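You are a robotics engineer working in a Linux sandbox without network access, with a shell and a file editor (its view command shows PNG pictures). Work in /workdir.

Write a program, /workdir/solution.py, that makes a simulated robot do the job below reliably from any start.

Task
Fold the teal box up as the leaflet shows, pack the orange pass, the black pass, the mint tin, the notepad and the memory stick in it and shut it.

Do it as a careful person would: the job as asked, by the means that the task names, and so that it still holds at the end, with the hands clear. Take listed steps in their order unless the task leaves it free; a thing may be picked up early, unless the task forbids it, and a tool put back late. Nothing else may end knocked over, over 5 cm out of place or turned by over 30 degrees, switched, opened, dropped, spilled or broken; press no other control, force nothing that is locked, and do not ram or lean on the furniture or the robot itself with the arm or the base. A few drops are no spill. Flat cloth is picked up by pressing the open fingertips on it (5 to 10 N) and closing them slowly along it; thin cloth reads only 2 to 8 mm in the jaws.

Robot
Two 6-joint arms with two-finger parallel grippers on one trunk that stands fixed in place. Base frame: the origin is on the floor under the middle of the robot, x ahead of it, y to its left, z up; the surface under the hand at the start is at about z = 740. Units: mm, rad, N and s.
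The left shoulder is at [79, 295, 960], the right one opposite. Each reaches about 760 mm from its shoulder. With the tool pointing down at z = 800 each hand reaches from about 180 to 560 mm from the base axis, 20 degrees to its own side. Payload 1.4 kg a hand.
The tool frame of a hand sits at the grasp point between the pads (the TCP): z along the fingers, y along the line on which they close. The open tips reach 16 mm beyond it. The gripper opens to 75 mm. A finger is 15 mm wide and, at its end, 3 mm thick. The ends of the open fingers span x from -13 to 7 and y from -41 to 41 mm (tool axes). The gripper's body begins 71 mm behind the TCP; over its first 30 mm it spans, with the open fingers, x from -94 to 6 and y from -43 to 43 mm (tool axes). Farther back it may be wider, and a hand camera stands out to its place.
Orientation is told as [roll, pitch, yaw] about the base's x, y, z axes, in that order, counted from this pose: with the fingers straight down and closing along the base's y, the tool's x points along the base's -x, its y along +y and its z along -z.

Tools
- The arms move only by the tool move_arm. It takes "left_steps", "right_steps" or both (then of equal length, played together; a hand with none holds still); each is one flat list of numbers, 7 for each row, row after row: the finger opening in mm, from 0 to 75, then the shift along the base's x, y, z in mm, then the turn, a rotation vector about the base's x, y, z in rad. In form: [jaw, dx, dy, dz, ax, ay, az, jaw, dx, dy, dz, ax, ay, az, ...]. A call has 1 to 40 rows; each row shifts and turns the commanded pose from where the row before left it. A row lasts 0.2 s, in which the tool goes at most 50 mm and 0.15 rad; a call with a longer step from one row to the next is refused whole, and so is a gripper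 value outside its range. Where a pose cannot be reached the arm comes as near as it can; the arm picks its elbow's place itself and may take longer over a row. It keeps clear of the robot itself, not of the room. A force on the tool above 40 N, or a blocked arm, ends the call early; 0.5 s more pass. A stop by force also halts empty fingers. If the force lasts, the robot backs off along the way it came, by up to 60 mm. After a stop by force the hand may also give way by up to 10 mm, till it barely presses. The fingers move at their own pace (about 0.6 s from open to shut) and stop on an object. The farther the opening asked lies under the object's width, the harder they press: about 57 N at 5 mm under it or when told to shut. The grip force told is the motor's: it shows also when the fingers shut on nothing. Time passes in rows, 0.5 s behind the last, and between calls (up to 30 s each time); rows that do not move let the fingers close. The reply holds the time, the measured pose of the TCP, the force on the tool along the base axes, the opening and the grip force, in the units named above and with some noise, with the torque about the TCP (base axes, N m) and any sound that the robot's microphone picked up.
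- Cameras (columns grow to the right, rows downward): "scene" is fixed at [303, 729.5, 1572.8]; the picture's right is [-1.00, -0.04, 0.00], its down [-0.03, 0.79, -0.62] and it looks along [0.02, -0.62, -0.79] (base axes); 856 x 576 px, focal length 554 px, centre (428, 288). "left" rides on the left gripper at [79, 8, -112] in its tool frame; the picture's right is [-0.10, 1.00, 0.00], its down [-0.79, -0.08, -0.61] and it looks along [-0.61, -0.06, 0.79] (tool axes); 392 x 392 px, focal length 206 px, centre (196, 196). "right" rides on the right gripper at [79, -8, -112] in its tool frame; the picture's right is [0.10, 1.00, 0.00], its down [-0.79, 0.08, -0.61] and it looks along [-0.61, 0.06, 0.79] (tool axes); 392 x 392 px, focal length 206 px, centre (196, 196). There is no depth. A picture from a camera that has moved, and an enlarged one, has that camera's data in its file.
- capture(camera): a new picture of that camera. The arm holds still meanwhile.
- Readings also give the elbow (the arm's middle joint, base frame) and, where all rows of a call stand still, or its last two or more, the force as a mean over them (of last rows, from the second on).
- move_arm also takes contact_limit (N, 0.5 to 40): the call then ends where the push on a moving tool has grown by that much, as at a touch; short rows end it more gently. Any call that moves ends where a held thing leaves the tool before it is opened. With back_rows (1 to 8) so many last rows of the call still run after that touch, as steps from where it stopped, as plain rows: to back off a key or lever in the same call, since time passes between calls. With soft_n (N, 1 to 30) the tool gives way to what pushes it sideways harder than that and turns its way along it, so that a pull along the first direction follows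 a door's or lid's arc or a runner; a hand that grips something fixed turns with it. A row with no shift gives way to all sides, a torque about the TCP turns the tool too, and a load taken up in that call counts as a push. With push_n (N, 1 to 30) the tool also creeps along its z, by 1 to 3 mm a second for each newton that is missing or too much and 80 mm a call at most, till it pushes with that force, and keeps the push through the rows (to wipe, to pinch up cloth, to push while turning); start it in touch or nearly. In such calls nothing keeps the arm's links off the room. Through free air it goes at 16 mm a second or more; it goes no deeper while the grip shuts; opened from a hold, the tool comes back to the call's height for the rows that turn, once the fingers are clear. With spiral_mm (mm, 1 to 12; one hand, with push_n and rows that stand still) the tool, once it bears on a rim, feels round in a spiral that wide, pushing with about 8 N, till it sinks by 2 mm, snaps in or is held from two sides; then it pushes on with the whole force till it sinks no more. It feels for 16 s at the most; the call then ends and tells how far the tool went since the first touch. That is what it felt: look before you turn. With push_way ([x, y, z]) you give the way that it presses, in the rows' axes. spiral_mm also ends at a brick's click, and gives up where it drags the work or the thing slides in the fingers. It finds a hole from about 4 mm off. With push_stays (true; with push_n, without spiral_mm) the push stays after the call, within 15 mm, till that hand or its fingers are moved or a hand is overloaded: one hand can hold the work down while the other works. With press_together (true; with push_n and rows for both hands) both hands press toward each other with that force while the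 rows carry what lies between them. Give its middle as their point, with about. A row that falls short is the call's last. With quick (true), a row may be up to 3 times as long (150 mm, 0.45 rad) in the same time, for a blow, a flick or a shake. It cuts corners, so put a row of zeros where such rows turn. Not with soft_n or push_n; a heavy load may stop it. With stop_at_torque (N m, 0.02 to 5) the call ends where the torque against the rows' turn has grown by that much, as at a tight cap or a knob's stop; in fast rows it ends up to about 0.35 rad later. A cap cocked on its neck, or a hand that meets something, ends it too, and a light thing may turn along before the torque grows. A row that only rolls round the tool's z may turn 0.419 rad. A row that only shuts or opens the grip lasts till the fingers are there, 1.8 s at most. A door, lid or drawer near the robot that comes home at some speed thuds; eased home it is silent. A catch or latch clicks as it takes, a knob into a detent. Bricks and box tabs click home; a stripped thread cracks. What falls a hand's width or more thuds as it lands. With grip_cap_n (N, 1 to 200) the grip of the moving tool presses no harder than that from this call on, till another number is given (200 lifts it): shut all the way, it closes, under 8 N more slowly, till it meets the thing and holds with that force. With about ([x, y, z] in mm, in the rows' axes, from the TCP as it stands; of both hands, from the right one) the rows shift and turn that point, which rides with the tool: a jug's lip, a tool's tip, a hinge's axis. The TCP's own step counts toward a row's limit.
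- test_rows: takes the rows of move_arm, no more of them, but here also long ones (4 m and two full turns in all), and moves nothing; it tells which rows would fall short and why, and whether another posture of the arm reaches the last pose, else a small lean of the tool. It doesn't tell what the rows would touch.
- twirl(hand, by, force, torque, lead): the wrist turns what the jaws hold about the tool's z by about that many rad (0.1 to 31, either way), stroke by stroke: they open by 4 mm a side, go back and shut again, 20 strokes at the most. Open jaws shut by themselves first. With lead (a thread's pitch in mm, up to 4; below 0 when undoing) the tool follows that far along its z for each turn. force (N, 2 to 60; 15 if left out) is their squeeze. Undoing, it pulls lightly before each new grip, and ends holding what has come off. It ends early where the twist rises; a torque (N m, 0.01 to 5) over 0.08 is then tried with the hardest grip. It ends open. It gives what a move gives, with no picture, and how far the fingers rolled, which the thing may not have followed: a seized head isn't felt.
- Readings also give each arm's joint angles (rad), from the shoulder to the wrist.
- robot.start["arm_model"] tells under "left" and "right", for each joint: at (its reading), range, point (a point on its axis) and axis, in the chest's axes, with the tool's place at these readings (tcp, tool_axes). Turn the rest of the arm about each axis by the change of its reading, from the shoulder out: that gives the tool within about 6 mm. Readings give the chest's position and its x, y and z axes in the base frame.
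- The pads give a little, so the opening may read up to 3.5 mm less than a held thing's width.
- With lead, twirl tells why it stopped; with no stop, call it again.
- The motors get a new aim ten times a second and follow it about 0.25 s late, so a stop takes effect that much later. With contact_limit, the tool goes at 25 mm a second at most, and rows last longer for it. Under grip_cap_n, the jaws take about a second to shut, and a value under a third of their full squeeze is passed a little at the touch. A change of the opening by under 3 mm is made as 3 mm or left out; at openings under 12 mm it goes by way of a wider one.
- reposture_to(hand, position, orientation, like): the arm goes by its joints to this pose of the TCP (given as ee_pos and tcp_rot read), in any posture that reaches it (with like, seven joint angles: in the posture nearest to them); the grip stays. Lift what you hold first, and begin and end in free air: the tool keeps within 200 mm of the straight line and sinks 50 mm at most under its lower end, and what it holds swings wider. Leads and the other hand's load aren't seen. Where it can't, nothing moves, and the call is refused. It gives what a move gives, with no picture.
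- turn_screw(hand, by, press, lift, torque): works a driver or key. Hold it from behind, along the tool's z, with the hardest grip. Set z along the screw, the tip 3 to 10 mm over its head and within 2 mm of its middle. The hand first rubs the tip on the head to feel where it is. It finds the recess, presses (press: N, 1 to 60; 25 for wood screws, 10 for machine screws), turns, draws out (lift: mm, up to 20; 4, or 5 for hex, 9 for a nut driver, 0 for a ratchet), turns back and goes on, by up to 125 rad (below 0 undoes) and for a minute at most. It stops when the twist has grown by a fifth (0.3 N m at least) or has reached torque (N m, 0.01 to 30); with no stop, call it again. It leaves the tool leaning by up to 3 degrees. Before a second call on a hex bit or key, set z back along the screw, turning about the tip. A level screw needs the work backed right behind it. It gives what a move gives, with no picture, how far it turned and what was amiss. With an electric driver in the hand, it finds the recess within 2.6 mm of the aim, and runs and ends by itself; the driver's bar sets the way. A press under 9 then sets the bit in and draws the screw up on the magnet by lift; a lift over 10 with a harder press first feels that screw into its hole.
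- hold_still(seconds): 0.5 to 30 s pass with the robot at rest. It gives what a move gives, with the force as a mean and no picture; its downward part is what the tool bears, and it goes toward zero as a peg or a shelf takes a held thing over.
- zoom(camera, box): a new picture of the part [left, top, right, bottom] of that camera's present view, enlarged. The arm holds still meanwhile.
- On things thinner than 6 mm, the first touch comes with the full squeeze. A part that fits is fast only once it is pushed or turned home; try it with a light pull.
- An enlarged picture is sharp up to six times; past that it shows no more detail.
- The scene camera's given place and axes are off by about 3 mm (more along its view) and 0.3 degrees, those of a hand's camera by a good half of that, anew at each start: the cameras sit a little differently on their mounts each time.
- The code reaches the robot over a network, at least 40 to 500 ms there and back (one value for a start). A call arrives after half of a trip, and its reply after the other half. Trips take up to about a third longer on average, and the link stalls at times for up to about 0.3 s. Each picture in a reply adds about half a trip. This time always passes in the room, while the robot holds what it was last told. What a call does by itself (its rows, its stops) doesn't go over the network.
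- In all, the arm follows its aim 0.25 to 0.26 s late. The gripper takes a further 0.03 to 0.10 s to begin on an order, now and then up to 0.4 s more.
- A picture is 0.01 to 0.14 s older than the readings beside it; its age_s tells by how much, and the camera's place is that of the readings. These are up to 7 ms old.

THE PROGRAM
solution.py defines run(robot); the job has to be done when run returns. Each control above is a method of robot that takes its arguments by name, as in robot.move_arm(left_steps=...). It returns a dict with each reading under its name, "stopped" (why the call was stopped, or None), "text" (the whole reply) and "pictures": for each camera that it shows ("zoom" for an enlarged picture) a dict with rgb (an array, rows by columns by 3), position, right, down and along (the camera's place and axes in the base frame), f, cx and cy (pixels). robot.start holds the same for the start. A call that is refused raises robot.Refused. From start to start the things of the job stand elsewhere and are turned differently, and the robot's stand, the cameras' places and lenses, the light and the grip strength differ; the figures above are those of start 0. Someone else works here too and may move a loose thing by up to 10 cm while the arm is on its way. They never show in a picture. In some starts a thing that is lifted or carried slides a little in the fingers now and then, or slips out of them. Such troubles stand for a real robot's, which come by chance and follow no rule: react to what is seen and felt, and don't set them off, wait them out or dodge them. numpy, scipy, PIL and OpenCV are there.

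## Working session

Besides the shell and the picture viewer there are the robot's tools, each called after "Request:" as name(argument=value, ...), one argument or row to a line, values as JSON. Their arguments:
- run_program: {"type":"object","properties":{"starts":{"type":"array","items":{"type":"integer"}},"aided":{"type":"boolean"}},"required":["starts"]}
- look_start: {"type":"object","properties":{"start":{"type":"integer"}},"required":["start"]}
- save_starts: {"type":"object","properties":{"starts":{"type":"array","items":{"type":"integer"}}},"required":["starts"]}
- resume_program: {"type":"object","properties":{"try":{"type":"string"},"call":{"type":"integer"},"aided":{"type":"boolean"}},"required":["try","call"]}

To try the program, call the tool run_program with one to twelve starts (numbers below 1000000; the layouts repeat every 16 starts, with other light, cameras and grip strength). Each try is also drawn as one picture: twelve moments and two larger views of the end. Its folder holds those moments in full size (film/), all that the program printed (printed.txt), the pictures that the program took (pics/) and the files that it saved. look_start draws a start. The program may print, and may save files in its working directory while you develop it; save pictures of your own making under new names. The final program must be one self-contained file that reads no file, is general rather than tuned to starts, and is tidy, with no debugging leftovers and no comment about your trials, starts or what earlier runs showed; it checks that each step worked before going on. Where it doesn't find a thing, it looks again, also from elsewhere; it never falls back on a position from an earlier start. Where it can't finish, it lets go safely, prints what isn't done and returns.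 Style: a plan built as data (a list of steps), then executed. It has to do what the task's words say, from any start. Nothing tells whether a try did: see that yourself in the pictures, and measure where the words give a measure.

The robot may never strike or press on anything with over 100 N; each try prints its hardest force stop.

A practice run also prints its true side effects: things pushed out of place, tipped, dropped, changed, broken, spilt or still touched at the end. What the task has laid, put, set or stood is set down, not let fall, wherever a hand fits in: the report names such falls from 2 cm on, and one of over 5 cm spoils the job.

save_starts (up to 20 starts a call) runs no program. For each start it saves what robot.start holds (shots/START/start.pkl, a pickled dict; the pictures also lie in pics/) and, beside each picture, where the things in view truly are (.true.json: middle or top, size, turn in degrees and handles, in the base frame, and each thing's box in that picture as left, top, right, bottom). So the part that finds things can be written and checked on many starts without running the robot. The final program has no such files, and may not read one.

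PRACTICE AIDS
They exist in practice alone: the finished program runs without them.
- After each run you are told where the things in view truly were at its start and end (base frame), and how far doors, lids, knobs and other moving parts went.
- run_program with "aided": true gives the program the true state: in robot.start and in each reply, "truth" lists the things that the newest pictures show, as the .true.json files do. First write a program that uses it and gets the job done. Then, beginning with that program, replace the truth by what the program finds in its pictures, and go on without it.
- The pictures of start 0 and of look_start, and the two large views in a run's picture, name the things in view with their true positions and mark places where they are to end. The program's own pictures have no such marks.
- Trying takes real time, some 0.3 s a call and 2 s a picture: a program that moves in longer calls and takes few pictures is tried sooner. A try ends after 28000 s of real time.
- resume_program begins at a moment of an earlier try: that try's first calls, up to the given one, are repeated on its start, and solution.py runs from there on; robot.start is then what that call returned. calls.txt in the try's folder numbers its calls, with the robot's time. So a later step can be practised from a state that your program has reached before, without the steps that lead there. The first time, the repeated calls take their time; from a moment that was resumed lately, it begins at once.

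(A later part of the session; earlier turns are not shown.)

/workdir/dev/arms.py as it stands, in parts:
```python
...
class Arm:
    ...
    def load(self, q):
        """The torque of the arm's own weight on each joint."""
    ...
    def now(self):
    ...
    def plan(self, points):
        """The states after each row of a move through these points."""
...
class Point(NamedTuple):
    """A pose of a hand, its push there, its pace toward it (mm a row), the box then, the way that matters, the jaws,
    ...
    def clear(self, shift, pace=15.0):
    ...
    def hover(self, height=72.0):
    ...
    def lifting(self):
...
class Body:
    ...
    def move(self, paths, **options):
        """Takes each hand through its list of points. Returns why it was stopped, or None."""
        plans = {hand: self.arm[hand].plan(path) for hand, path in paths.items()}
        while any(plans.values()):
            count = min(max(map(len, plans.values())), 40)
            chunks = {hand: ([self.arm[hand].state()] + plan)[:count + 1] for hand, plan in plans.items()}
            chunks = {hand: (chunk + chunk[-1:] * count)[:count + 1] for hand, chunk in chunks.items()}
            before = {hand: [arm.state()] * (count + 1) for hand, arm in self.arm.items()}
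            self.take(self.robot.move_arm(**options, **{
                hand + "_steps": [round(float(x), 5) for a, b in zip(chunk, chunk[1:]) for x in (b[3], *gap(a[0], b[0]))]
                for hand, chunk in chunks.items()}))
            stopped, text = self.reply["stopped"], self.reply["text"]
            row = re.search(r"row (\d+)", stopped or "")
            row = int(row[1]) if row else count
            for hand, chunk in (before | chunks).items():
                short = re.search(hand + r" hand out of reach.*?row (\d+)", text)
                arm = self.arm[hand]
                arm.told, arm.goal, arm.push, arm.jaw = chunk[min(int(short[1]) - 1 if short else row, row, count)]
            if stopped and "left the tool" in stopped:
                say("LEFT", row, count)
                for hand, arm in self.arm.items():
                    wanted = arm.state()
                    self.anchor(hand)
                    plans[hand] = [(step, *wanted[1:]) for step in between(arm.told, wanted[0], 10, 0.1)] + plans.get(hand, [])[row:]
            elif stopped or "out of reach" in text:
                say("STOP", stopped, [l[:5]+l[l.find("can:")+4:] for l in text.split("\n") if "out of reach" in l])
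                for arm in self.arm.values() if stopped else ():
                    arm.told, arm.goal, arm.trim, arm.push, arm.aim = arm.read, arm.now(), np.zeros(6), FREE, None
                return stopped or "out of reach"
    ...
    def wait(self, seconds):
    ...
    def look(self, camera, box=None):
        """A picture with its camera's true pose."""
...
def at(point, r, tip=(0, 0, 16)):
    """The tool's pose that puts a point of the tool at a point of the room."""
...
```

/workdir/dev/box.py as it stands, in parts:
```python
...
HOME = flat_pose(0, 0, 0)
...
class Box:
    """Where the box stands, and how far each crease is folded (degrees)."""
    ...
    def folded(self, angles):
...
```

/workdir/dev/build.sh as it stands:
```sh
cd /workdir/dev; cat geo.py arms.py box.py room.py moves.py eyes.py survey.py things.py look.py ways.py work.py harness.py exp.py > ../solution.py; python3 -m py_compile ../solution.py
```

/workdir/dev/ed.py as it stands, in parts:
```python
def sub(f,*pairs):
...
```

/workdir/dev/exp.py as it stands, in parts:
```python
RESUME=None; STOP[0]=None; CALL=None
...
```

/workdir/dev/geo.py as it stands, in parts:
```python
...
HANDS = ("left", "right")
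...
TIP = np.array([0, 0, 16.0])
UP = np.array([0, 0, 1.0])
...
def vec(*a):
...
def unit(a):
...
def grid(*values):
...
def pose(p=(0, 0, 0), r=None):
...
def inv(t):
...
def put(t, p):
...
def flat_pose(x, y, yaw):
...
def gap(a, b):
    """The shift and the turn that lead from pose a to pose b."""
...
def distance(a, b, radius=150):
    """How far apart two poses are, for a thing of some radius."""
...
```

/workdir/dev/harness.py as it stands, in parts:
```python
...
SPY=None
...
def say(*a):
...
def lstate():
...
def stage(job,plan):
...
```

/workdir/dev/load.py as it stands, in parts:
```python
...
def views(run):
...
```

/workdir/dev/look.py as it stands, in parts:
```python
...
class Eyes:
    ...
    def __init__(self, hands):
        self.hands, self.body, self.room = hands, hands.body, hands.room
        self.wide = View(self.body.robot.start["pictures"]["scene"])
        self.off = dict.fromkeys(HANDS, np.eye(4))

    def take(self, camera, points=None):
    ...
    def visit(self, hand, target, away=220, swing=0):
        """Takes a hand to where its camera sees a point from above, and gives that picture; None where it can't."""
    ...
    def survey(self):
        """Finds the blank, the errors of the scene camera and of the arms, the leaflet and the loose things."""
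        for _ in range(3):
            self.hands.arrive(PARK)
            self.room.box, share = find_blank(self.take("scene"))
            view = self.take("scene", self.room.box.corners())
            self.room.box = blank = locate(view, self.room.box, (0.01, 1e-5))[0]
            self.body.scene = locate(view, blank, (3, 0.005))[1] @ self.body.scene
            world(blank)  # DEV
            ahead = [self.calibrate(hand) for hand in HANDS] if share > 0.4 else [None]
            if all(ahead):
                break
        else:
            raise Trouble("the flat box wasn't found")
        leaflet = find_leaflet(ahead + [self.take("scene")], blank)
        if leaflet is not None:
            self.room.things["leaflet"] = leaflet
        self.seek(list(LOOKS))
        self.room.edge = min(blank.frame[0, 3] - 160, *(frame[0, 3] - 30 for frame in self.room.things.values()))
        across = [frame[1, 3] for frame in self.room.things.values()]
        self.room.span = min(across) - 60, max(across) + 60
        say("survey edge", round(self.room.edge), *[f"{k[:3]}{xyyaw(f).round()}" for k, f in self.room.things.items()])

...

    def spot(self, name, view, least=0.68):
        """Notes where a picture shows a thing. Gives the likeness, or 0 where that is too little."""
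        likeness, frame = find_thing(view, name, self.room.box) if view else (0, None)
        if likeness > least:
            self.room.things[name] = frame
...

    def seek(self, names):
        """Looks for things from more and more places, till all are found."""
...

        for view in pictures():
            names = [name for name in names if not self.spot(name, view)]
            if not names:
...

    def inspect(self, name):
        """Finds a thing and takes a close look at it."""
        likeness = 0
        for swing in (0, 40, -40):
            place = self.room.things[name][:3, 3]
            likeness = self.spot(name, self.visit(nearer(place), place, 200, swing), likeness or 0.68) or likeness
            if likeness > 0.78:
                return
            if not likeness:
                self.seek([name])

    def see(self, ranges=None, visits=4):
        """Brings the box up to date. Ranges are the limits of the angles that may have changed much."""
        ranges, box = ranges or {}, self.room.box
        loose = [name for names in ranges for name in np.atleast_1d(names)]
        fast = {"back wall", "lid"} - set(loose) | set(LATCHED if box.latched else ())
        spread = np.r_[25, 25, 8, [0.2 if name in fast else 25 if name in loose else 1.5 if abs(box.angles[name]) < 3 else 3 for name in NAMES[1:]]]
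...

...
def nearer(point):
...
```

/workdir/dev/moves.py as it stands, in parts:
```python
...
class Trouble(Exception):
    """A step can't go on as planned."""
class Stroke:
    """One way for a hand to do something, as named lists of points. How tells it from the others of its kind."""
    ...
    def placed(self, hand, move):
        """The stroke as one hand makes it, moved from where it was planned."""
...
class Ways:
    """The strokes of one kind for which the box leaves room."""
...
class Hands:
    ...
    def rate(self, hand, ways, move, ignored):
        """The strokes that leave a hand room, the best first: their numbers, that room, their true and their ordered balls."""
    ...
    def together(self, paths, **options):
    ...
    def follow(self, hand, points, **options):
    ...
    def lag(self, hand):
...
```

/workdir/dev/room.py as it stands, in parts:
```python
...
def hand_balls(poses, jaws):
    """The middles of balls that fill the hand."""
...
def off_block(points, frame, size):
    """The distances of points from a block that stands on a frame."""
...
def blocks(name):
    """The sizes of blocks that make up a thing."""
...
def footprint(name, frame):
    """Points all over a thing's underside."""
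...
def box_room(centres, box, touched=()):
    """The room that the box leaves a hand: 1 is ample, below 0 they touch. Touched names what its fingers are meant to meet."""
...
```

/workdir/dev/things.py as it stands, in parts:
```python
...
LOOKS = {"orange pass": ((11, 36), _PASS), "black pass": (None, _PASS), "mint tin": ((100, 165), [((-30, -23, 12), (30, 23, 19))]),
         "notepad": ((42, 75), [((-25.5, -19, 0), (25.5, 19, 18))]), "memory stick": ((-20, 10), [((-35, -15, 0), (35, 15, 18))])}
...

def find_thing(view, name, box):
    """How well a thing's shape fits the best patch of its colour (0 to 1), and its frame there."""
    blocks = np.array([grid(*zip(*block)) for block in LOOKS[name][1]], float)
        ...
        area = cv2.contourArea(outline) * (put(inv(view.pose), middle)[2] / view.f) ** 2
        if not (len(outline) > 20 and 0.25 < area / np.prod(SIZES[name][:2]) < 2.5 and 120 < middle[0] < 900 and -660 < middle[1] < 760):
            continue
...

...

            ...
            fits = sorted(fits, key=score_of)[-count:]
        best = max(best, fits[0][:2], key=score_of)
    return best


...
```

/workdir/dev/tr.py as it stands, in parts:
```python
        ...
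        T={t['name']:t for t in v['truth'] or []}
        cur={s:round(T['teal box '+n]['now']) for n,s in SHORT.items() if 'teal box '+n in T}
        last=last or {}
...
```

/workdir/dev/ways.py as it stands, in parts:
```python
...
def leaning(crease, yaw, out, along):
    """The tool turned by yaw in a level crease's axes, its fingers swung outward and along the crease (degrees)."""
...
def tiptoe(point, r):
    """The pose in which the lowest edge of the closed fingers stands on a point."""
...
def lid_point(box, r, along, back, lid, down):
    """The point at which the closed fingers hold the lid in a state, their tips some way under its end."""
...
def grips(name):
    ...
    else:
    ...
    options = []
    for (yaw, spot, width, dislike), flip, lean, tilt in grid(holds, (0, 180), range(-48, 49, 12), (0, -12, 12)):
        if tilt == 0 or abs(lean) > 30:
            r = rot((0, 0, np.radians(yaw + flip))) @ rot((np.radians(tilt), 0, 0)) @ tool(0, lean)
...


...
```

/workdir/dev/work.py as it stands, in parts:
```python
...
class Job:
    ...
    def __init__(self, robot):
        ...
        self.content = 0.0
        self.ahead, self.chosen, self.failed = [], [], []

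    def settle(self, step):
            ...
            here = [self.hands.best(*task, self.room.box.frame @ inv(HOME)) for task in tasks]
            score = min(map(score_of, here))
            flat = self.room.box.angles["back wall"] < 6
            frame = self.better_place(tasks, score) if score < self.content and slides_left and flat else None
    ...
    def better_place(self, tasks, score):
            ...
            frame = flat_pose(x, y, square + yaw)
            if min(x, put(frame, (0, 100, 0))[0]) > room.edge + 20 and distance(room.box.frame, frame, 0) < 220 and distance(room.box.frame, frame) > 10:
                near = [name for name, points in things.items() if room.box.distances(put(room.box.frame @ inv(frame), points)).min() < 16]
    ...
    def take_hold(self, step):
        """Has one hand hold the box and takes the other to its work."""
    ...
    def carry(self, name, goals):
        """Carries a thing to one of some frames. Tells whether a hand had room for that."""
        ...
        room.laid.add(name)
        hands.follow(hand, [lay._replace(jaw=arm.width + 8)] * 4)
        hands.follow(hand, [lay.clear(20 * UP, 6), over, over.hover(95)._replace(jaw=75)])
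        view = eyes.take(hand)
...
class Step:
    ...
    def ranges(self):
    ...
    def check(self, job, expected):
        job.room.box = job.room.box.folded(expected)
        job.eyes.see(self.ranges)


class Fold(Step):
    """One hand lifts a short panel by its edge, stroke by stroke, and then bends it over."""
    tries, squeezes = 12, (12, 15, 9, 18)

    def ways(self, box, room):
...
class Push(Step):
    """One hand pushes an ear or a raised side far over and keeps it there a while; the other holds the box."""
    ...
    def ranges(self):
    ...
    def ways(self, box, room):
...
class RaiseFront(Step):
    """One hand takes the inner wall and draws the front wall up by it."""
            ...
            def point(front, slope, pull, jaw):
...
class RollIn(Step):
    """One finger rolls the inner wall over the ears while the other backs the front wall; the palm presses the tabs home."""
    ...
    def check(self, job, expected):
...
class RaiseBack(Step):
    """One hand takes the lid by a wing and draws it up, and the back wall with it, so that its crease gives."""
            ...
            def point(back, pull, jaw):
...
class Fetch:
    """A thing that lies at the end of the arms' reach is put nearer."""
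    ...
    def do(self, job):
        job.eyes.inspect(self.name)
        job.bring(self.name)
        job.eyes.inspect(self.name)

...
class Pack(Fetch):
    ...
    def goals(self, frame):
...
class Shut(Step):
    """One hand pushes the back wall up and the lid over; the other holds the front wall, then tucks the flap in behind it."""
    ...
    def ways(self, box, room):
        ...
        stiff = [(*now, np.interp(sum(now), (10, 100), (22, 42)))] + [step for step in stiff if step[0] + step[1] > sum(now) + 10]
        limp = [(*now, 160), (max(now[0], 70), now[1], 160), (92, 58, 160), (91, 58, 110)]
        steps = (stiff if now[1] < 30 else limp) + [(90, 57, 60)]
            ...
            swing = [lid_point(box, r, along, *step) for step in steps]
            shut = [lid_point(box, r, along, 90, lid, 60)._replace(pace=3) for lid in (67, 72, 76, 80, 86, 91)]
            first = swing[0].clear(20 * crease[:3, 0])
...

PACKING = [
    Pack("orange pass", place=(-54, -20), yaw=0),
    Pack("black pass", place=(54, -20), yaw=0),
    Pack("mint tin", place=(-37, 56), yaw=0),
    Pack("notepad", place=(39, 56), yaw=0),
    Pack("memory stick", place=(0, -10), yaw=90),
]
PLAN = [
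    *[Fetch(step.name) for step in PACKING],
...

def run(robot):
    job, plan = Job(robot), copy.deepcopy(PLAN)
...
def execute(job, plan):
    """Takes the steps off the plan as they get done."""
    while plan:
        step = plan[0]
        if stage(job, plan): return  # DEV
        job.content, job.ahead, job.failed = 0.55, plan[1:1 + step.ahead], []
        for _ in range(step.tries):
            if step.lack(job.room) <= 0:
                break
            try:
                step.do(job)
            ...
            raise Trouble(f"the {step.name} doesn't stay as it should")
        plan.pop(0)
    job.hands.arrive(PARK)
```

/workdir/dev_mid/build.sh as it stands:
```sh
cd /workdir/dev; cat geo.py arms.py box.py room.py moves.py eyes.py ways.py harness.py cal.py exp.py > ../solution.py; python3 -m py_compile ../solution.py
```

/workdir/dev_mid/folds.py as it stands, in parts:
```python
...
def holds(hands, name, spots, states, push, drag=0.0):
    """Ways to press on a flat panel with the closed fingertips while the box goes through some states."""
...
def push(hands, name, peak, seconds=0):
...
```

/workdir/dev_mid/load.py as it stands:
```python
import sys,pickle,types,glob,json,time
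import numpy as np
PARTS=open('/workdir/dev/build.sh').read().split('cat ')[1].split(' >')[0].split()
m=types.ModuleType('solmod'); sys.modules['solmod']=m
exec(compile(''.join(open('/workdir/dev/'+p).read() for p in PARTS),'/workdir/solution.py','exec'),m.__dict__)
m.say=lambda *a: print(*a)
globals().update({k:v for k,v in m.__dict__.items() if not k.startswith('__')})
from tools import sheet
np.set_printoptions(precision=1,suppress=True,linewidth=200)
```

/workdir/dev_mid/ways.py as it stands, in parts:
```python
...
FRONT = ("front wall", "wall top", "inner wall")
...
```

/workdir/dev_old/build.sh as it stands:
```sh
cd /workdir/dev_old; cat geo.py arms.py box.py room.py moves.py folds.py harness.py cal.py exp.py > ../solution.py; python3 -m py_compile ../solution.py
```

```bash
cd /workdir/dev; cat > /tmp/pk.py <<'E'
from load import *
import glob
for d in sorted(glob.glob('/workdir/runs/08[24]_*')):
    V=views(d.split('/')[-1]); last={}
    for v in V:
        T={t['name']:t for t in v['truth'] or []}
        if 'teal box' in T:
            b=T['teal box']; f=flat_pose(*b['centre'][:2],np.radians(b['yaw']))
            for n in LOOKS:
                if n in T:
                    p=put(inv(f),np.array(T[n]['centre'],float))
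                    if abs(p[0])<110 and abs(p[1])<100: last[n]=f"{n[:3]} {p[0]:.0f},{p[1]:.0f},{p[2]:.0f},{(T[n]['yaw']-b['yaw']+45)%90-45:.0f}"
    if last: print(d[-11:],' | '.join(last.get(n,'') for n in LOOKS))
E
./py /tmp/pk.py; python calls.py 084_start58 734 741 | cut -c1-150; cat room.py | sed -n 1,200p | grep -n "def \|^[A-Z]" 
```

```text
082_start35 ora -53,-28,11,0 | bla 51,-29,11,0 | min -34,50,12,-1 |  | 
082_start39 ora -55,-19,11,1 | bla 54,-28,11,1 | min -39,55,12,1 | not 34,54,12,1 | mem -3,-11,12,0
082_start40 ora -51,-27,11,3 | bla 58,-26,11,0 | min -37,53,12,0 | not 36,56,12,2 | mem 0,-11,12,0
082_start42 ora -57,-16,11,-1 | bla 56,-23,11,0 | min -35,55,12,-1 | not 40,52,12,1 | mem 1,-14,12,-1
082_start43 ora -47,-19,11,0 | bla 55,-18,11,-1 | min -38,56,12,1 | not 36,55,12,0 | mem 0,-10,20,2
082_start45 ora -54,-23,11,4 | bla 58,-27,11,1 | min -38,58,12,0 | not 37,55,12,1 | mem -1,-13,12,0
082_start47 ora -54,-24,11,0 | bla 55,-27,11,0 | min -36,51,12,-1 | not 38,52,12,0 | mem 1,-8,12,2
084_start48 ora -54,-26,11,3 | bla 57,-26,11,0 | min -39,57,12,0 | not 36,55,12,1 | mem -2,-8,12,1
084_start49 ora -53,-22,11,0 |  |  |  | 
084_start50 ora -55,-19,11,2 | bla 53,-18,11,0 | min -39,59,12,1 | not 37,54,12,0 | mem -1,-12,12,1
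084_start51 ora -55,-22,11,0 | bla 54,-22,11,0 | min -28,59,12,0 | not 38,58,12,0 | mem 1,-11,12,1
084_start52 ora -56,-12,11,0 | bla 59,-10,11,-1 | min -39,60,12,1 | not 38,58,12,0 | mem -1,-4,12,1
084_start53 ora -45,-27,11,0 | bla 58,-21,11,-1 | min -32,57,12,0 | not 36,54,12,0 | mem 4,-14,19,2
084_start55 ora -53,-14,11,0 | bla 58,-26,11,1 | min -38,55,12,0 | not 34,54,12,0 | mem -2,-13,12,-1
084_start57 ora -55,-17,11,0 | bla 56,-17,11,-1 | min -39,56,12,-1 | not 35,55,12,0 | mem -3,-13,12,1
084_start58 ora -48,-26,11,-3 | bla 53,-23,11,1 | min -31,56,12,-1 | not 41,55,12,0 | mem 0,-13,20,-4
084_start62  | bla -58,-23,11,31 |  |  | 
734 t1583.6 Lx33 d[ -61.1 -409.1   79.9] ->[358.2 123.  840.6] F[-0.1  0.2 -0.2] w29.6 q[ 37  28 103  51  89 -67]
737 t1586.7 Lx7 d[ -2.    1.8 -54.8] ->[355.2 122.3 784.9] F[-1.6  1.5  1.4] w29.6 q[ 38  34 108  40  90 -66]
738 t1588.8 Lx7 d[  0.2   1.6 -28.2] ->[359.3 121.9 778.2] F[-3.4  0.6 12.6] w29.6 q[ 37  35 107  39  90 -66]
739 t1589.8 Lx4 d[-1.  -1.7 -0. ] ->[359.2 121.  776.5] F[-0.3  0.1 -0.3] w37.6 q[ 37  36 107  39  90 -66] stops so far: 1, the hardest at 40 N stoppe
740 t1591.3 Lx4 d[ 1.7 -1.   0.1] ->[361.3 120.6 776.6] F[-0.7  0.   0.5] w49.6 q[ 37  36 107  39  90 -66] stops so far: 1, the hardest at 40 N
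741 t1592.9 Lx4 d[ 3.1  3.2 94.1] ->[363.7 124.7 865.4] F[-0.7 -0.4 -1.9] w49.6 q[ 37  26 100  56  90 -67] stops so far: 1, the hardest at 40 N
4:SIZES = {"orange pass": (64, 94, 15), "black pass": (64, 94, 15), "mint tin": (61, 47, 19), "notepad": (51, 38, 18),
6:FINGER_BALLS = np.array([(x, z, r) for z, r, xs in ((13, 2.5, (-3, 3)), (3, 3, (-11, -4, 3)), (-10, 5, (-23, -10, 2)),
8:HAND_BALLS = np.array([(x, y, -74, 17) for x in (-81, -43, -5) for y in (-52, -18, 18, 52)]
11:FINGERS = 2 * len(FINGER_BALLS)
12:BALLS = np.array([(x, side * r, z) for side in (1, -1) for x, z, r in FINGER_BALLS] + list(HAND_BALLS[:, :3]))
13:OPENING = np.outer(np.sign(BALLS[:, 1]) * (np.arange(len(BALLS)) < FINGERS), (0, 0.5, 0))
14:RADII = np.r_[FINGER_BALLS[:, 2], FINGER_BALLS[:, 2], HAND_BALLS[:, 3], 46, 42, [36] * 5, 48]
15:AMPLE = np.where(RADII < 10, 6.0, 14.0)
16:OUTERMOST = FINGERS + np.array([0, 3, 8, 11, 12, 14, 19, 20, 21])
19:FINGER_EDGES = np.array([(x, side * np.interp(-z, (-16, 0, 15, 40, 55), (3, 6, 12, 22, 30)), z) for z in _Z for side in (-1, 1)
23:def posture(arm, poses):
46:def hand_balls(poses, jaws):
52:def balls(arm, poses, jaws):
59:def ordered(arm, poses, pushes, jaws):
65:def apart(a, b, some=slice(None)):
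73:def off_stand(centres):
79:def off_block(points, frame, size):
85:def blocks(name):
90:def footprint(name, frame):
95:def box_room(centres, box, touched=()):
106:    def __init__(self, box):
111:    def in_the_way(self, boxes, margin=14):
116:    def score(self, centres, inside, touched=()):
```

```bash
cd /workdir/dev; cat > /tmp/fa.py <<'E'
import pickle,sys,glob,numpy as np
from scipy.spatial.transform import Rotation as R
D=[]
for f in sorted(glob.glob('/workdir/runs/084_start[45][13589]/calls.pkl')):
    log=pickle.load(open(f,'rb')); st=pickle.load(open(f.replace('calls','ck_0'),'rb')) if 0 else None
    told={}
    for n,name,kw,r in log:
        if 'left_ee_pos' not in r: continue
        if r.get('stopped') or name=='reposture_to': break
        for h in ('left','right'):
            p=np.array(r[h+'_ee_pos'])
            if h not in told: told[h]=p; continue
            if name=='move_arm' and h+'_steps' in kw:
                told[h]=told[h]+np.reshape(kw[h+'_steps'],(-1,7))[:,1:4].sum(0)
                if kw.get('grip_cap_n')==200: D.append(np.linalg.norm(told[h]-p))
print(len(D),np.percentile(D,[50,90,99,100]))
E
python /tmp/fa.py; sed -n 1,38p arms.py; sed -n 100,125p room.py; cat exp.py
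```

```text
429 [ 3.47843861  6.6261042   9.11877557 12.88110555]

# ---------------------------------------------------------------- arms

class Arm:
    """One arm: what it was told, what it reads, and how it truly stands for a reading."""

    MASSES = (1.2, 0.9, 0.45, 0.4, 0.6)
    STIFFNESS = vec(80, 80, 80, 15, 15, 15)
    FRICTION = np.radians([0.17, 0.42, 0.42, 0.27, 0.25, 0.28])
    SAG = np.radians([0, 0.07, 0.04, 0.43, 0.7, 0.05])
    PLAY_LOADED = np.radians([0, 0, 0, 0.12, 0.06, 0.06])
    PLAY_MOVED = np.radians([-0.12, -0.02, -0.02, -0.01, -0.05, -0.04])
    # joint zeros, shift and lean of the shoulder, shift and turn of the camera, more sag in joints 2 to 4
    USUAL = np.r_[np.zeros(10), -0.017, np.zeros(10)]
    SPREAD = np.r_[0.012, 0.015, 0.015, 0.05, 0.035, 0.04, 14, 9, 2.5, 0.003, 0.006, 0.004,
                   1.2, 1.5, 2.0, 0.002, 0.002, 0.002, 0.0004, 0.001, 0.002]

    def __init__(self, hand, start):
        self.hand = hand
        self.side = 1 if hand == "left" else -1
        self.chain = Chain(start["arm_model"][hand])
        self.errors = self.USUAL.copy()
        self.q = self.chain.at
        self.way = np.zeros(6)
        self.note(start)
        self.told, self.jaw = self.read, 75.0
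        self.push, self.contact, self.aim = FREE, TIP, None
        self.goal = self.now()
        self.trim = np.zeros(6)

    def note(self, reply):
        q = np.array(reply[self.hand + "_joint angles"])[Chain.USED]
        self.way = np.where(np.abs(q - self.q) > 0.006, np.sign(q - self.q), self.way)
        self.q, self.read = q, reading(reply, self.hand)
        self.width, self.squeeze = reply[self.hand + "_grip_width"], reply[self.hand + "_grip_force"]

    def load(self, q):
        """The torque of the arm's own weight on each joint."""
    return (gaps.min(-1) / AMPLE[:count]).min(-1)


class Room:
    """The box, the other things, those laid in it, and the least x and the span of y at which there is sure to be table."""

    def __init__(self, box):
        self.box = box
        self.edge, self.span = 0.0, (0.0, 0.0)
        self.things, self.laid = {}, set()

    def in_the_way(self, boxes, margin=14):
        """The loose things that the box would come near in any of these states."""
        return [name for name, frame in self.things.items() if name != "leaflet" and frame[2, 3] == TABLE
                and min(box.distances(footprint(name, frame)).min() for box in boxes) < margin]

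    def score(self, centres, inside, touched=()):
        """The room that all but the box leaves a hand."""
        x, y, z = np.moveaxis(centres, -1, 0)
        shoulder = np.sqrt((x - 60) ** 2 + (np.abs(y) - 300) ** 2 + np.maximum(np.abs(z - 950) - 50, 0) ** 2) - 55
        gaps = np.where(RADII < 6 * bool(touched), 99, z - TABLE)
        for name in self.things.keys() - set(touched):
            near = x > 480 if name == "leaflet" else z < TABLE + 65
            gaps[near] = np.minimum(gaps[near], off_block(centres[near], self.things[name], SIZES[name]))
        room = np.minimum(np.minimum(off_stand(centres) / 25, (shoulder - RADII) / 45), (gaps - RADII) / AMPLE)
        return np.minimum(room.min(-1), inside / 0.3)

RESUME=None; STOP[0]=None; CALL=None
def main(robot):
    if RESUME:
        job,_,WORLD[0]=begin(robot,f"{RESUME[0]}/ck_{RESUME[1]}.pkl"); job.body.robot=SPY; plan=copy.deepcopy(PLAN)[RESUME[1]:]
        if CALL:
            SPY.n=CALL; job.body.take(robot.start)
            for h,a in job.body.arm.items(): a.jaw=a.width; job.body.anchor(h)
            plan[0].check(job,{})
    else:
        begin(robot); job=Job(SPY); plan=copy.deepcopy(PLAN); job.eyes.survey()
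    execute(job,plan)
```

```bash
cd /workdir/dev; cat > /tmp/e1.py <<'E'
from ed import sub
sub('arms.py',
'''reply[self.hand + "_grip_force"]

''','''reply[self.hand + "_grip_force"]
        self.felt = vec(*reply[self.hand + "_contact_force"])

    def adrift(self):
        """Whether the robot has dropped the commanded pose, as it may do unannounced when something slips in the jaws."""
        off = gap(self.told, self.read)[:3]
        return np.linalg.norm(off) > (45 if self.push.any() else 18) and self.felt @ off < 0.08 * off @ off

''',
'''for hand, path in paths.items()}
        while''','''for hand, path in paths.items()}
        doubts = 1
        while''',
'''            if stopped and "left the tool" in stopped:
                say("LEFT", row, count)
''','''            adrift = doubts and not stopped and "out of reach" not in text and any(arm.adrift() for arm in self.arm.values())
            if adrift or "left the tool" in (stopped or ""):
                say("ADRIFT" if adrift else "LEFT", row, count)
                doubts = 0
''')
sub('things.py',
'''def find_thing(view, name, box):
    """How well a thing's shape fits the best patch of its colour (0 to 1), and its frame there."""''',
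'''def find_thing(view, name, box, misses):
    """How well a thing's shape fits the best patch of its colour (0 to 1), and its frame there. Places of misses count less."""''',
'120 < middle[0]','165 < middle[0]',
'''        best = max(best, fits[0][:2], key=score_of)''',
'''        likeness, frame, _ = fits[0]
        best = max(best, (likeness - 0.07 * sum(distance(frame, miss, 0) < 30 for miss in misses), frame), key=score_of)''')
sub('look.py',
'''        self.off = dict.fromkeys(HANDS, np.eye(4))
''','''        self.off = dict.fromkeys(HANDS, np.eye(4))
''',
'''        self.seek(list(LOOKS))
''','''        self.seek(list(LOOKS))
        for name in LOOKS:
            self.inspect(name)
''',
'''    def spot(self, name, view, least=0.68):''','''    def spot(self, name, view, least=0.68, misses=()):''',
'find_thing(view, name, self.room.box) if','find_thing(view, name, self.room.box, misses) if',
'''    def seek(self, names):''','''    def seek(self, names, misses=()):''',
'if not self.spot(name, view)]','if not self.spot(name, view, misses=misses)]',
('    def inspect(self','    def see(self'),
'''    def inspect(self, name):
        """Finds a thing, and makes sure of it by a close look."""
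        misses = []
        for _ in range(6):
            likeness = 0
            for swing in (0, 40, -40):
                place = self.room.things[name][:3, 3]
                if likeness <= 0.78 and (likeness or misses or not swing):
                    likeness = self.spot(name, self.visit(nearer(place), place, 200, swing), likeness or 0.68) or likeness
            if likeness:
                return
            misses.append(self.room.things[name])
            self.seek([name], misses[1:])
        raise Trouble(f"the {name} can't be made out")

''')
sub('room.py','''    def in_the_way(self''','''    def safe(self, frame):
        """How far the box's weight bears behind the table's edge."""
        return min(frame[0, 3], put(frame, (0, 100, 0))[0]) - self.edge

    def in_the_way(self''')
sub('ways.py','''range(-48, 49, 12), (0, -12, 12)):
        if tilt == 0 or abs(lean) > 30:''','''range(-36, 37, 12), (0, -12, 12)):
        if tilt == 0 if abs(lean) < 30 else "pass" not in name:''')
sub('work.py',
'''            score = min(map(score_of, here))
''','''            score = min(map(score_of, here)) if self.room.safe(self.room.box.frame) > 0 else -1
''',
'if min(x, put(frame, (0, 100, 0))[0]) > room.edge + 20 and distance','if room.safe(frame) > 20 and distance',
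'''        hands.follow(hand, [lay._replace(jaw=arm.width + 8)] * 4)
''','''        lay = lay.clear(-UP * min(hands.lag(hand)[2] + 1, 0))
        hands.follow(hand, [lay] + [lay._replace(jaw=arm.width + 8)] * 4)
''',
'''        job.eyes.see(self.ranges)
''','''        angles = job.room.box.angles
        job.eyes.see({names: limits for names, limits in self.ranges.items() if angles.get(names, 0) < limits[1] + 30})
''',
'tries, squeezes = 12,','tries, squeezes = 20,',
'''        job.eyes.inspect(self.name)
        if not job.carry(self.name, self.goals(job.room.box.frame)):
''','''        def spare(frame):
            points = footprint(self.name, self.goals(frame)[0][0])
            return min([6] + [off_block(points, room.things[other], size).min() for other in room.laid - {self.name} for size in blocks(other)])

        room = job.room
        job.eyes.inspect(self.name)
        frames = [room.box.frame @ pose((aside, 0, 0)) for aside in range(-6, 7, 2)]
        if not job.carry(self.name, self.goals(max(frames, key=lambda frame: spare(frame) - distance(frame, room.box.frame) / 3))):
''',
'place=(-54, -20)','place=(-55, -21)','place=(54, -20)','place=(55, -21)',
('''            shut = [lid_point(box, r, along, 90, lid, 60)''','PACKING = ['),
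'''            shut = [lid_point(box, r, along, 90, lid, 60)._replace(pace=3) for lid in (63, 67, 72, 76, 80, 86, 91)]
            first, far = (swing[0].clear(back * crease[:3, 0]) for back in (20, 50 if now[1] < 30 else 130))
            strokes.append(Stroke(0, ["back wall", "lid", "lid flap"], abs(tilt) / 100 + (lean - 32) / 100 + abs(along) / 500, how,
                                  come=[far.hover(115), far, first], swing=swing, shut=shut))
        for how in grid((-90, 90), (-18, 0, 18), (-45, 0, 45)):
            yaw, tilt, along = how
            r = leaning(front, yaw, -47, tilt)
            press = Point(tiptoe(put(front, (-3.6, along, 55.5)), r), -15 * UP, 8, box)
            # The flap slides down past the fingertips, so that their friction keeps the lid up against the other hand.
            tuck = [Point(at(put(front, (out, along, height)), r), -force * front[:3, 0], pace, box) for out, height, force, pace in
                    ((16, 70, 0, 10), (24, 106, 0, 10), (5, 104, 0, 6), (-15, 92, 4, 6), (-13.5, 80, 3, 2.5), (-12, 69, 3, 3),
                     (-10.5, 61.5, 2, 2.5), (8, 66.5, 0, 4), (58, 98, 0, 15))]
            holds.append(Stroke(0, (*FRONT, "left front ear", "right front ear"), abs(tilt) / 100 + abs(along) / 500, how,
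                                come=[press.hover(100)], tuck=tuck, press=[press]))
        return Ways(strokes), Ways(holds)

    def do(self, job):
        work, hold = job.take_hold(self)
        hands = job.hands
        hands.follow(work.hand, work.swing)
        say("  swing", lstate(), hands.lag(work.hand).round())
        entered = hands.lag(work.hand)[2] > -18
        hands.follow(hold.hand, [hold.press[0].clear(3 * UP)] + hold.tuck[:2])
        if entered:
            for lid, flap in zip(work.shut, hold.tuck[2:7]):
                hands.together({work.hand: [lid], hold.hand: [flap]})
                say("  tuck", lstate(), hands.lag(work.hand).round(), hands.lag(hold.hand).round())
        tucked = hands.lag(work.hand)[2] > -8
        hands.follow(hold.hand, hold.tuck[7:])
        if tucked:
            hands.follow(work.hand, work.shut[5:] + [work.shut[-1]._replace(push=-10 * UP)] * 2)
            job.body.wait(12)
            say("  91", lstate(), hands.lag(work.hand).round())
            hands.follow(work.hand, work.shut[-1].lifting() + [work.shut[-1].hover(215)])
        else:
            hands.follow(work.hand, [work.swing[-1].clear(15 * UP, 6), work.swing[-1].hover(260)])
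        job.body.wait(6)
        self.check(job, self.result if tucked else {"back wall": 45, "lid": 40})


''',
('PLAN = [','def run('),
'''EARS = [
    Push("left front ear", peak=142, enough=74, ahead=1),
    Push("left back ear", peak=158, enough=87),
    Push("right front ear", peak=142, enough=74, ahead=1),
    Push("right back ear", peak=158, enough=87),
]
WINGS = [
    Fold("right lid wing", peak=157, enough=87),
    Fold("left lid wing", peak=161, enough=87),
]
# A step that comes a second time is looked at afresh, and done again only if it has come undone.
PLAN = [
    *[Fetch(step.name) for step in PACKING],
    Fold("right side", peak=112, enough=50, ahead=1),
    Push("right side", peak=155, enough=86),
    Fold("left side", peak=112, enough=50, ahead=1),
    Push("left side", peak=155, enough=86),
    *EARS,
    Fold("wall top", peak=112, enough=48, ahead=6),
    *EARS,
    RaiseFront("front wall", peak=80, enough=25),
    RollIn("front wall", enough=265),
    *WINGS,
    Fold("lid flap", peak=133, enough=68),
    *WINGS,
    RaiseBack("back wall", peak=58, enough=8, ahead=11),
    *PACKING,
    *PACKING,
    Shut("lid", enough=174),
]


''',
'''    while plan:
        step = plan[0]
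        if stage(job, plan): return  # DEV
        job.content, job.ahead, job.failed = 0.55, plan[1:1 + step.ahead], []
''','''    while plan:
        step = plan[0]
        if stage(job, plan): return  # DEV
        job.content, job.failed = 0.55, []
        job.ahead = [coming for coming in plan[1:1 + step.ahead] if coming not in job.done]
        if step in job.done:
            step.check(job, {})
''',
'''        plan.pop(0)
''','''        job.done.append(plan.pop(0))
''',
'self.ahead, self.chosen, self.failed = [], [], []','self.done, self.ahead, self.chosen, self.failed = [], [], [], []')
sub('exp.py','job.body.robot=SPY; plan=copy.deepcopy(PLAN)[RESUME[1]:]',
"job.body.robot=SPY; K=RESUME[1]; K+=(RESUME[0]<'085')*(4*(K>13)+2*(K>18)); plan=copy.deepcopy(PLAN); job.done=plan[:K]; plan=plan[K:]")
E
./py /tmp/e1.py; cp exp.py exp_base.py; cat res.py ed.py; python res.py 084_start48 30
```

```text
import sys,re,os,glob
# python res.py [RUN K] [stop=K]
a=[x for x in sys.argv[1:] if '=' not in x]; stop=[x[5:] for x in sys.argv[1:] if 'stop=' in x]; call=[x[5:] for x in sys.argv[1:] if 'call=' in x]
s=open('/workdir/dev/exp.py').read()
s=re.sub(r'RESUME=.*',f"RESUME={(a[0],int(a[1])) if a else None}; STOP[0]={stop[0] if stop else None}; CALL={call[0] if call else None}",s,count=1)
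open('/workdir/dev/exp.py','w').write(s); os.system('sh /workdir/dev/build.sh')
if a: os.system(f"grep 'STEP {a[1]} ' /workdir/runs/{a[0]}/log.txt")
def sub(f,*pairs):
    s=open(f).read()
    for a,b in zip(pairs[::2],pairs[1::2]):
        if isinstance(a,tuple):
            i=s.index(a[0]); j=s.index(a[1],i) if a[1] else len(s); s=s[:i]+b+s[j:]
        else:
            assert s.count(a)==1,(s.count(a),a); s=s.replace(a,b)
    open(f,'w').write(s)
[650] STEP 30 Shut lid t 1288 cpu 92
```

Request:
resume_program(
  try="084_start48",
  call=650,
  aided=true,
)

```text
start 48: the program ran to its end; ended at 1373 s after 54 calls; force stops 0; side effects: none; picture: runs/085_start48/film.png
truly, at the start (base frame, mm): teal box middle [365.0, -128.0, 741.0], turned -2.0 degrees; orange pass middle [271.0, -389.0, 748.0], turned -129.0 degrees; teal box inside top [365.0, -126.0, 743.0], turned -2.0 degrees; black pass middle [449.0, -418.0, 748.0], turned 164.0 degrees; mint tin middle [298.0, 353.0, 749.0], turned -4.0 degrees; notepad middle [403.0, 476.0, 749.0], turned -64.0 degrees; memory stick middle [384.0, 349.0, 749.0], turned 103.0 degrees; teal box lid middle [374.0, 104.0, 741.0], turned to 0.0 degrees (shut 90.0, open 0.0); teal box left lid wing middle [252.0, 112.0, 741.0], turned to 0.0 degrees (shut 90.0, open 0.0); teal box left side middle [232.0, -122.0, 741.0], turned to 0.0 degrees (shut 90.0, open 0.0); teal box back wall middle [370.0, -9.0, 741.0], turned to -0.0 degrees (shut 90.0, open 0.0); teal box left back ear middle [237.0, -5.0, 741.0], turned to 0.0 degrees (shut 90.0, open 0.0); teal box lid flap middle [379.0, 212.0, 741.0], turned to 0.0 degrees (shut 90.0, open 0.0); teal box front wall middle [360.0, -246.0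, 741.0], turned to -0.0 degrees (shut 90.0, open 0.0); teal box left front ear middle [227.0, -239.0, 741.0], turned to -0.0 degrees (shut 90.0, open 0.0); teal box wall top middle [358.0, -276.0, 741.0], turned to -0.0 degrees (shut 90.0, open 0.0)
truly, at the end (base frame, mm): teal box middle [357.0, -61.0, 741.0], turned 0.0 degrees; orange pass middle [303.0, -86.0, 751.0], turned -177.0 degrees; teal box inside top [357.0, -60.0, 743.0], turned 0.0 degrees; black pass middle [414.0, -86.0, 751.0], turned 180.0 degrees; mint tin middle [318.0, -5.0, 752.0], turned -180.0 degrees; notepad middle [393.0, -6.0, 752.0], turned -179.0 degrees; memory stick middle [355.0, -69.0, 752.0], turned 91.0 degrees; teal box lid middle [356.0, 74.0, 866.0], turned to 39.9 degrees (shut 90.0, open 0.0); teal box left lid wing middle [255.0, 54.0, 871.0], turned to 90.3 degrees (shut 90.0, open 0.0); teal box lid flap middle [356.0, 60.0, 958.0], turned to 78.4 degrees (shut 90.0, open 0.0); teal box left back ear middle [279.0, 25.0, 768.0], turned to 92.6 degrees (shut 90.0, open 0.0); teal box back wall middle [356.0, 49.0, 760.0], turned to 45.4 degrees (shut 90.0, open 0.0); teal box right lid wing middle [457.0, 54.0, 871.0], turned to 93.8 degrees (shut 90.0, open 0.0); teal box right back ear middle [434.0, 24.0, 768.0], turned to 95.0 degrees (shut 90.0, open 0.0); teal box left side middle [250.0, -62.0, 768.0], turned to 89.2 degrees (shut 90.0, open 0.0); teal box wall top middle [357.0, -150.0, 795.0], turned to 88.5 degrees (shut 90.0, open 0.0)
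truly, parts that move: teal box lid turns from 90 (shut) to 0 (open) degrees: 0 at the start, -1.8 to 77.7 on the way, 39.9 at the end; teal box left lid wing turns from 90 (shut) to 0 (open) degrees: 0 at the start, 0 to 155.1 on the way, 90.3 at the end; teal box left side turns from 90 (shut) to 0 (open) degrees: 0 at the start, 0 to 160.2 on the way, 89.2 at the end; teal box back wall turns from 90 (shut) to 0 (open) degrees: -0 at the start, -0.1 to 45.4 on the way, 45.4 at the end; teal box left back ear turns from 90 (shut) to 0 (open) degrees: 0 at the start, -76.1 to 156 on the way, 92.6 at the end; teal box lid flap turns from 90 (shut) to 0 (open) degrees: 0 at the start, 0 to 132.1 on the way, 78.4 at the end; teal box front wall turns from 90 (shut) to 0 (open) degrees: -0 at the start, -0.1 to 90.5 on the way, 89.5 at the end; teal box left front ear turns from 90 (shut) to 0 (open) degrees: -0 at the start, -75.5 to 138.1 on the way, 89.6 at the end
EXC
```

```bash
cd /workdir/dev; grep -v "File\|~~~\|main(\|execute(" ../runs/085_start48/log.txt | cut -c1-150 | head -20; python - <<'E'
import pickle,numpy as np
log=pickle.load(open('/workdir/runs/085_start48/calls.pkl','rb'))
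for n,name,kw,r in log[8:20]:
    T={t['name']:t for t in r.get('truth',[])}
    l=T.get('teal box lid');b=T.get('teal box');f=T.get('teal box lid flap')
    if l and 'left_ee_pos' in r: print(n,b and b['centre'],l['pivot'],l['now'],f and f['pivot'],r['left_ee_pos'],r['left_contact_force'],r['right_ee_pos'],r['right_contact_force'])
E
```

```text
[650] STEP 36 Shut lid t 1288 cpu 2
[650]  settle [1.0] l(-90, 32, 0, 0) r(90, 0, 0) 
[655]  see lrs 334/546 366,-65,0 e5,-2,0 l1,5,-2 r2,-1,-1
[659]   swing [357.0, -67.0] t0 Lid59 Lw90 Rw94 Fl78 T88 [-1.  5. -3.]
[661]   tuck [357.0, -67.0] t0 Lid66 Lw90 Rw94 Fl78 T88 [-0.  2.  0.] [1. 1. 3.]
[662]   tuck [357.0, -61.0] t0 Lid73 Lw90 Rw94 Fl88 T88 [-1.  1.  0.] [ 2. -5. -1.]
[663]   tuck [357.0, -61.0] t0 Lid78 Lw90 Rw94 Fl86 T88 [-0. -1. -0.] [ 3. -4.  0.]
[664]   tuck [357.0, -61.0] t0 Lid77 Lw90 Rw94 Fl87 T88 [-1. -2. -8.] [ 2. -3. -1.]
[665]   tuck [357.0, -61.0] t0 Lid74 Lw90 Rw94 Fl90 T88 [ -1.  -2. -15.] [3. 0. 3.]
[671]  see lrs 218/328 366,-58,0 e4,1,0 l3,0,0 r3,-2,1 B85~1 B47~2 Lid39~2(40)
[673]  see lrsl 321/456 365,-58,0 e3,0,0 l2,0,0 r2,-2,1 l3,1,1 B86~0 B46~1 Lid40~1(40)
[673]  settle [-1.0] 
[673] TROUBLE the arms have no room
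[682]  see lrs 294/441 365,-58,0 e3,0,0 l3,4,1 r2,-2,1 B86~0 B43~1 Lid42~1(40)
[682]  settle [-1.0] 
[682] TROUBLE the arms have no room
[691]  see lrs 291/453 365,-58,0 e4,0,0 l2,4,2 r2,-2,1 B86~0 B43~1 Lid43~1(40) Lw83~1(90)
[693]  see lrsl 369/565 365,-59,0 e4,-1,0 l2,3,2 r2,-3,1 l0,3,0 B86~0 B43~1 Lid43~1(40) Lw83~1(90)
[696]  see lrslr 408/634 365,-59,0 e3,0,0 l2,3,2 r2,-3,1 l0,3,0 r2,0,0 B86~0(85) B43~1(45) Lid42~1(40)
[696]  settle [-1.0] 
659 [357.0, -67.0, 741.0] [357.0, 24.0, 794.0] 59.3 [357.0, -125.0, 881.0] [357.9, -76.2, 872.4] [1.5, -0.4, 1.7] [360.1, -161.5, 799.4] [-0.1, 0.2, 15.3]
660 [357.0, -67.0, 741.0] [357.0, 24.0, 794.0] 59.3 [357.0, -126.0, 881.0] [357.9, -76.0, 872.4] [0.6, -0.3, 1.9] [363.2, -194.1, 853.6] [-0.5, 0.4, -1.5]
661 [357.0, -67.0, 741.0] [357.0, 24.0, 794.0] 65.9 [357.0, -135.0, 864.0] [357.5, -79.7, 859.0] [-2.3, 2.4, 1.2] [360.9, -173.6, 848.7] [0.2, -1.9, 0.0]
662 [357.0, -61.0, 741.0] [356.0, 32.0, 794.0] 73.3 [357.0, -132.0, 850.0] [357.5, -81.7, 852.0] [-0.7, 2.5, 1.4] [361.2, -147.6, 840.2] [0.6, -2.2, 1.2]
663 [357.0, -61.0, 741.0] [356.0, 33.0, 794.0] 77.7 [357.0, -134.0, 839.0] [357.2, -83.3, 843.6] [0.7, 1.7, 3.7] [360.6, -150.8, 826.4] [-4.2, -1.0, 2.2]
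664 [357.0, -61.0, 741.0] [356.0, 32.0, 794.0] 76.8 [357.0, -135.0, 839.0] [357.3, -84.0, 843.5] [-1.1, 3.3, 6.7] [361.2, -153.8, 816.6] [-0.9, -2.3, 2.0]
665 [357.0, -61.0, 741.0] [356.0, 30.0, 794.0] 74.2 [357.0, -137.0, 840.0] [357.4, -86.1, 843.0] [-2.0, 6.5, 8.0] [360.3, -158.2, 805.3] [-2.8, -0.4, 0.6]
666 [357.0, -61.0, 741.0] [356.0, 30.0, 794.0] 74.3 [357.0, -137.0, 840.0] [357.4, -86.4, 843.0] [-2.8, 5.2, 8.5] [361.7, -226.2, 845.9] [1.9, 0.4, -2.8]
667 [357.0, -61.0, 741.0] [356.0, 67.0, 779.0] 39.9 [356.0, 81.0, 952.0] [360.0, -71.4, 1011.9] [-7.1, 5.8, -4.1] [361.3, -226.1, 846.1] [0.0, 0.2, -1.3]
668 [357.0, -61.0, 741.0] [356.0, 67.0, 779.0] 39.9 [356.0, 81.0, 952.0] [361.0, -70.7, 1012.3] [-3.4, 2.6, 0.2] [361.3, -226.1, 846.1] [-0.6, 0.9, -0.9]
```

```bash
cd /workdir/dev; cat load.py | head -20; cat > /tmp/d1.py <<'E'
from load import *
n,(job,plan,W)=pickle.load(open('/workdir/runs/084_start48/ck_30.pkl','rb'))
box=Box(HOME,job.room.box.angles).folded({'back wall':44,'lid':40})
import solmod
old=Ways.__init__
def init(self,strokes,hands=HANDS):
    s=strokes[4]
    print(s.how,[round(float(box_room(hand_balls(p.pose,0),p.box,tuple(s.touched))),1) for p in s.points])
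    print([put(inv(HOME),put(p.pose,TIP)).round()[1:].tolist() for p in s.points])
    old(self,strokes,hands); print(len(self.strokes),len(strokes))
Ways.__init__=init
w,h=Shut('lid').ways(box,job.room)
mv=job.room.box.frame@inv(HOME)
print([len(job.hands.rate(hd,x,mv,[])[0]) for hd in HANDS for x in (w,h)])
E
./py /tmp/d1.py
```

```text
import sys,pickle,types,glob,json,time
import numpy as np
PARTS=open('/workdir/dev/build.sh').read().split('cat ')[1].split(' >')[0].split()
m=types.ModuleType('solmod'); sys.modules['solmod']=m
exec(compile(''.join(open('/workdir/dev/'+p).read() for p in PARTS),'/workdir/solution.py','exec'),m.__dict__)
m.say=lambda *a: print(*a)
globals().update({k:v for k,v in m.__dict__.items() if not k.startswith('__')})
from tools import sheet
np.set_printoptions(precision=1,suppress=True,linewidth=200)
def views(run):
    V=pickle.load(open(glob.glob(f'/workdir/runs/{run}')[0]+'/views.pkl','rb'))
    return V
def rgb(v): return cv2.imdecode(v['picture']['rgb'],1)
def mkview(v):
    w=View(v['picture']|{'rgb':rgb(v)}); w.pose=v['pose']; prepare(w,v['arms'],Box(v['frame'],v['angles']))
    if v['camera']=='scene': w.pivot,w.spread=w.pose[:3,3].copy(),np.repeat((.5,.0008),3)
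    else: w.pivot,w.spread=v['tips'][v['camera']],np.repeat((1.8,.007),3)
    return w
(-90, 32, 0, 0) [7.4, 7.7, -0.1, -1.1, 1.7, 3.9, 4.2, 4.2, 4.2, 4.1, 3.9, 3.8, 3.4, 2.8, 2.3]
[[265.0, 115.0], [265.0, 52.0], [155.0, 52.0], [135.0, 52.0], [108.0, 66.0], [79.0, 63.0], [37.0, 89.0], [-3.0, 118.0], [-9.0, 108.0], [-12.0, 101.0], [-16.0, 92.0], [-18.0, 84.0], [-20.0, 77.0], [-21.0, 65.0], [-22.0, 55.0]]
0 36
(-90, 0, 0) [6.5, 6.1, 8.2, 7.2, 5.7, 5.1, 4.6, 4.3, 5.5, 9.5, 4.4]
[[-86.0, 100.0], [-108.0, 72.0], [-116.0, 108.0], [-97.0, 106.0], [-77.0, 94.0], [-78.0, 82.0], [-80.0, 70.0], [-81.0, 63.0], [-100.0, 68.0], [-150.0, 100.0], [-86.0, 59.0]]
18 18
[0, 0, 0, 7]
```

```bash
cd /workdir/dev; cat > /tmp/e2.py <<'E'
from ed import sub
sub('work.py',
'''limp = [(*now, 160), (max(now[0], 70), now[1], 160), (92, 58, 160), (91, 58, 110)]''',
'''limp = [(*now, 145), (max(now[0], 70), now[1], 145), (92, 58, 145), (91, 58, 110)]''',
'(63, 67, 72, 76, 80, 86, 91)','(64, 67, 72, 76, 81, 86, 91)',
'''Stroke(0, ["back wall", "lid", "lid flap"], abs(tilt)''','''Stroke(0, list(self.result)[:5], abs(tilt)''',
'''(24, 106, 0, 10), (5, 104, 0, 6), (-15, 92, 4, 6), (-13.5, 80, 3, 2.5), (-12, 69, 3, 3),
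                     (-10.5, 61.5, 2, 2.5)''','''(24, 104, 0, 10), (5, 102, 0, 6), (-15, 87, 3, 6), (-14, 73, 3, 3), (-12.5, 63, 3, 3),
                     (-11.5, 61, 2, 2.5)''',
'''            # The flap slides down past the fingertips, so that their friction keeps the lid up against the other hand.
''','',
('''        entered = hands.lag''','''        hands.follow(hold.hand, hold.tuck[7:])'''),
'''        tucked = hands.lag(work.hand)[2] > -18 and self.tuck(job, work, hold)
''',
'''        self.check(job, self.result if tucked else {"back wall": 45, "lid": 40})
''','''        self.check(job, self.result if tucked else {"back wall": 45, "lid": 40})

    def tuck(self, job, work, hold):
        """Brings the lid down while a finger pushes the flap in, the farther the longer it stands on the wall. Tells if it went in."""
        hands = job.hands
        job.room.box = job.room.box.folded({"back wall": 90, "lid": 57})
        job.eyes.see({"lid": (48, 66)}, visits=0)
        plate, late = job.room.box.poses["lid"], np.radians(np.clip(56.5 - job.room.box.angles["lid"], -3, 3))
        work.shut = [point.placed(pose(113 * late * plate[:3, 2])) for point in work.shut]
        hands.follow(hold.hand, [hold.press[0].clear(3 * UP)] + hold.tuck[:2])
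        for lid, flap in zip(work.shut, hold.tuck[2:7]):
            hands.together({work.hand: [lid], hold.hand: [flap]})
            say("  tuck", lstate(), hands.lag(work.hand).round(), hands.lag(hold.hand).round())
        for more in (4, 8, 12, 16):
            if hands.lag(work.hand)[2] < -6:
                hands.follow(hold.hand, [flap.placed(pose(more * unit(flap.push)))] * 2)
                say("  more", lstate(), hands.lag(work.hand).round(), hands.lag(hold.hand).round())
        return hands.lag(work.hand)[2] > -8
''')
E
./py /tmp/e2.py; ./py /tmp/d1.py | tail -5; python res.py 084_start48 30
```

```text
0 36
(-90, 0, 0) [6.5, 6.1, 8.1, 7.1, 5.4, 4.7, 4.3, 4.2, 5.5, 9.5, 4.4]
[[-86.0, 100.0], [-108.0, 72.0], [-116.0, 106.0], [-97.0, 104.0], [-77.0, 88.0], [-78.0, 74.0], [-79.0, 64.0], [-80.0, 62.0], [-100.0, 68.0], [-150.0, 100.0], [-86.0, 59.0]]
18 18
[0, 0, 0, 7]
[650] STEP 30 Shut lid t 1288 cpu 92
```

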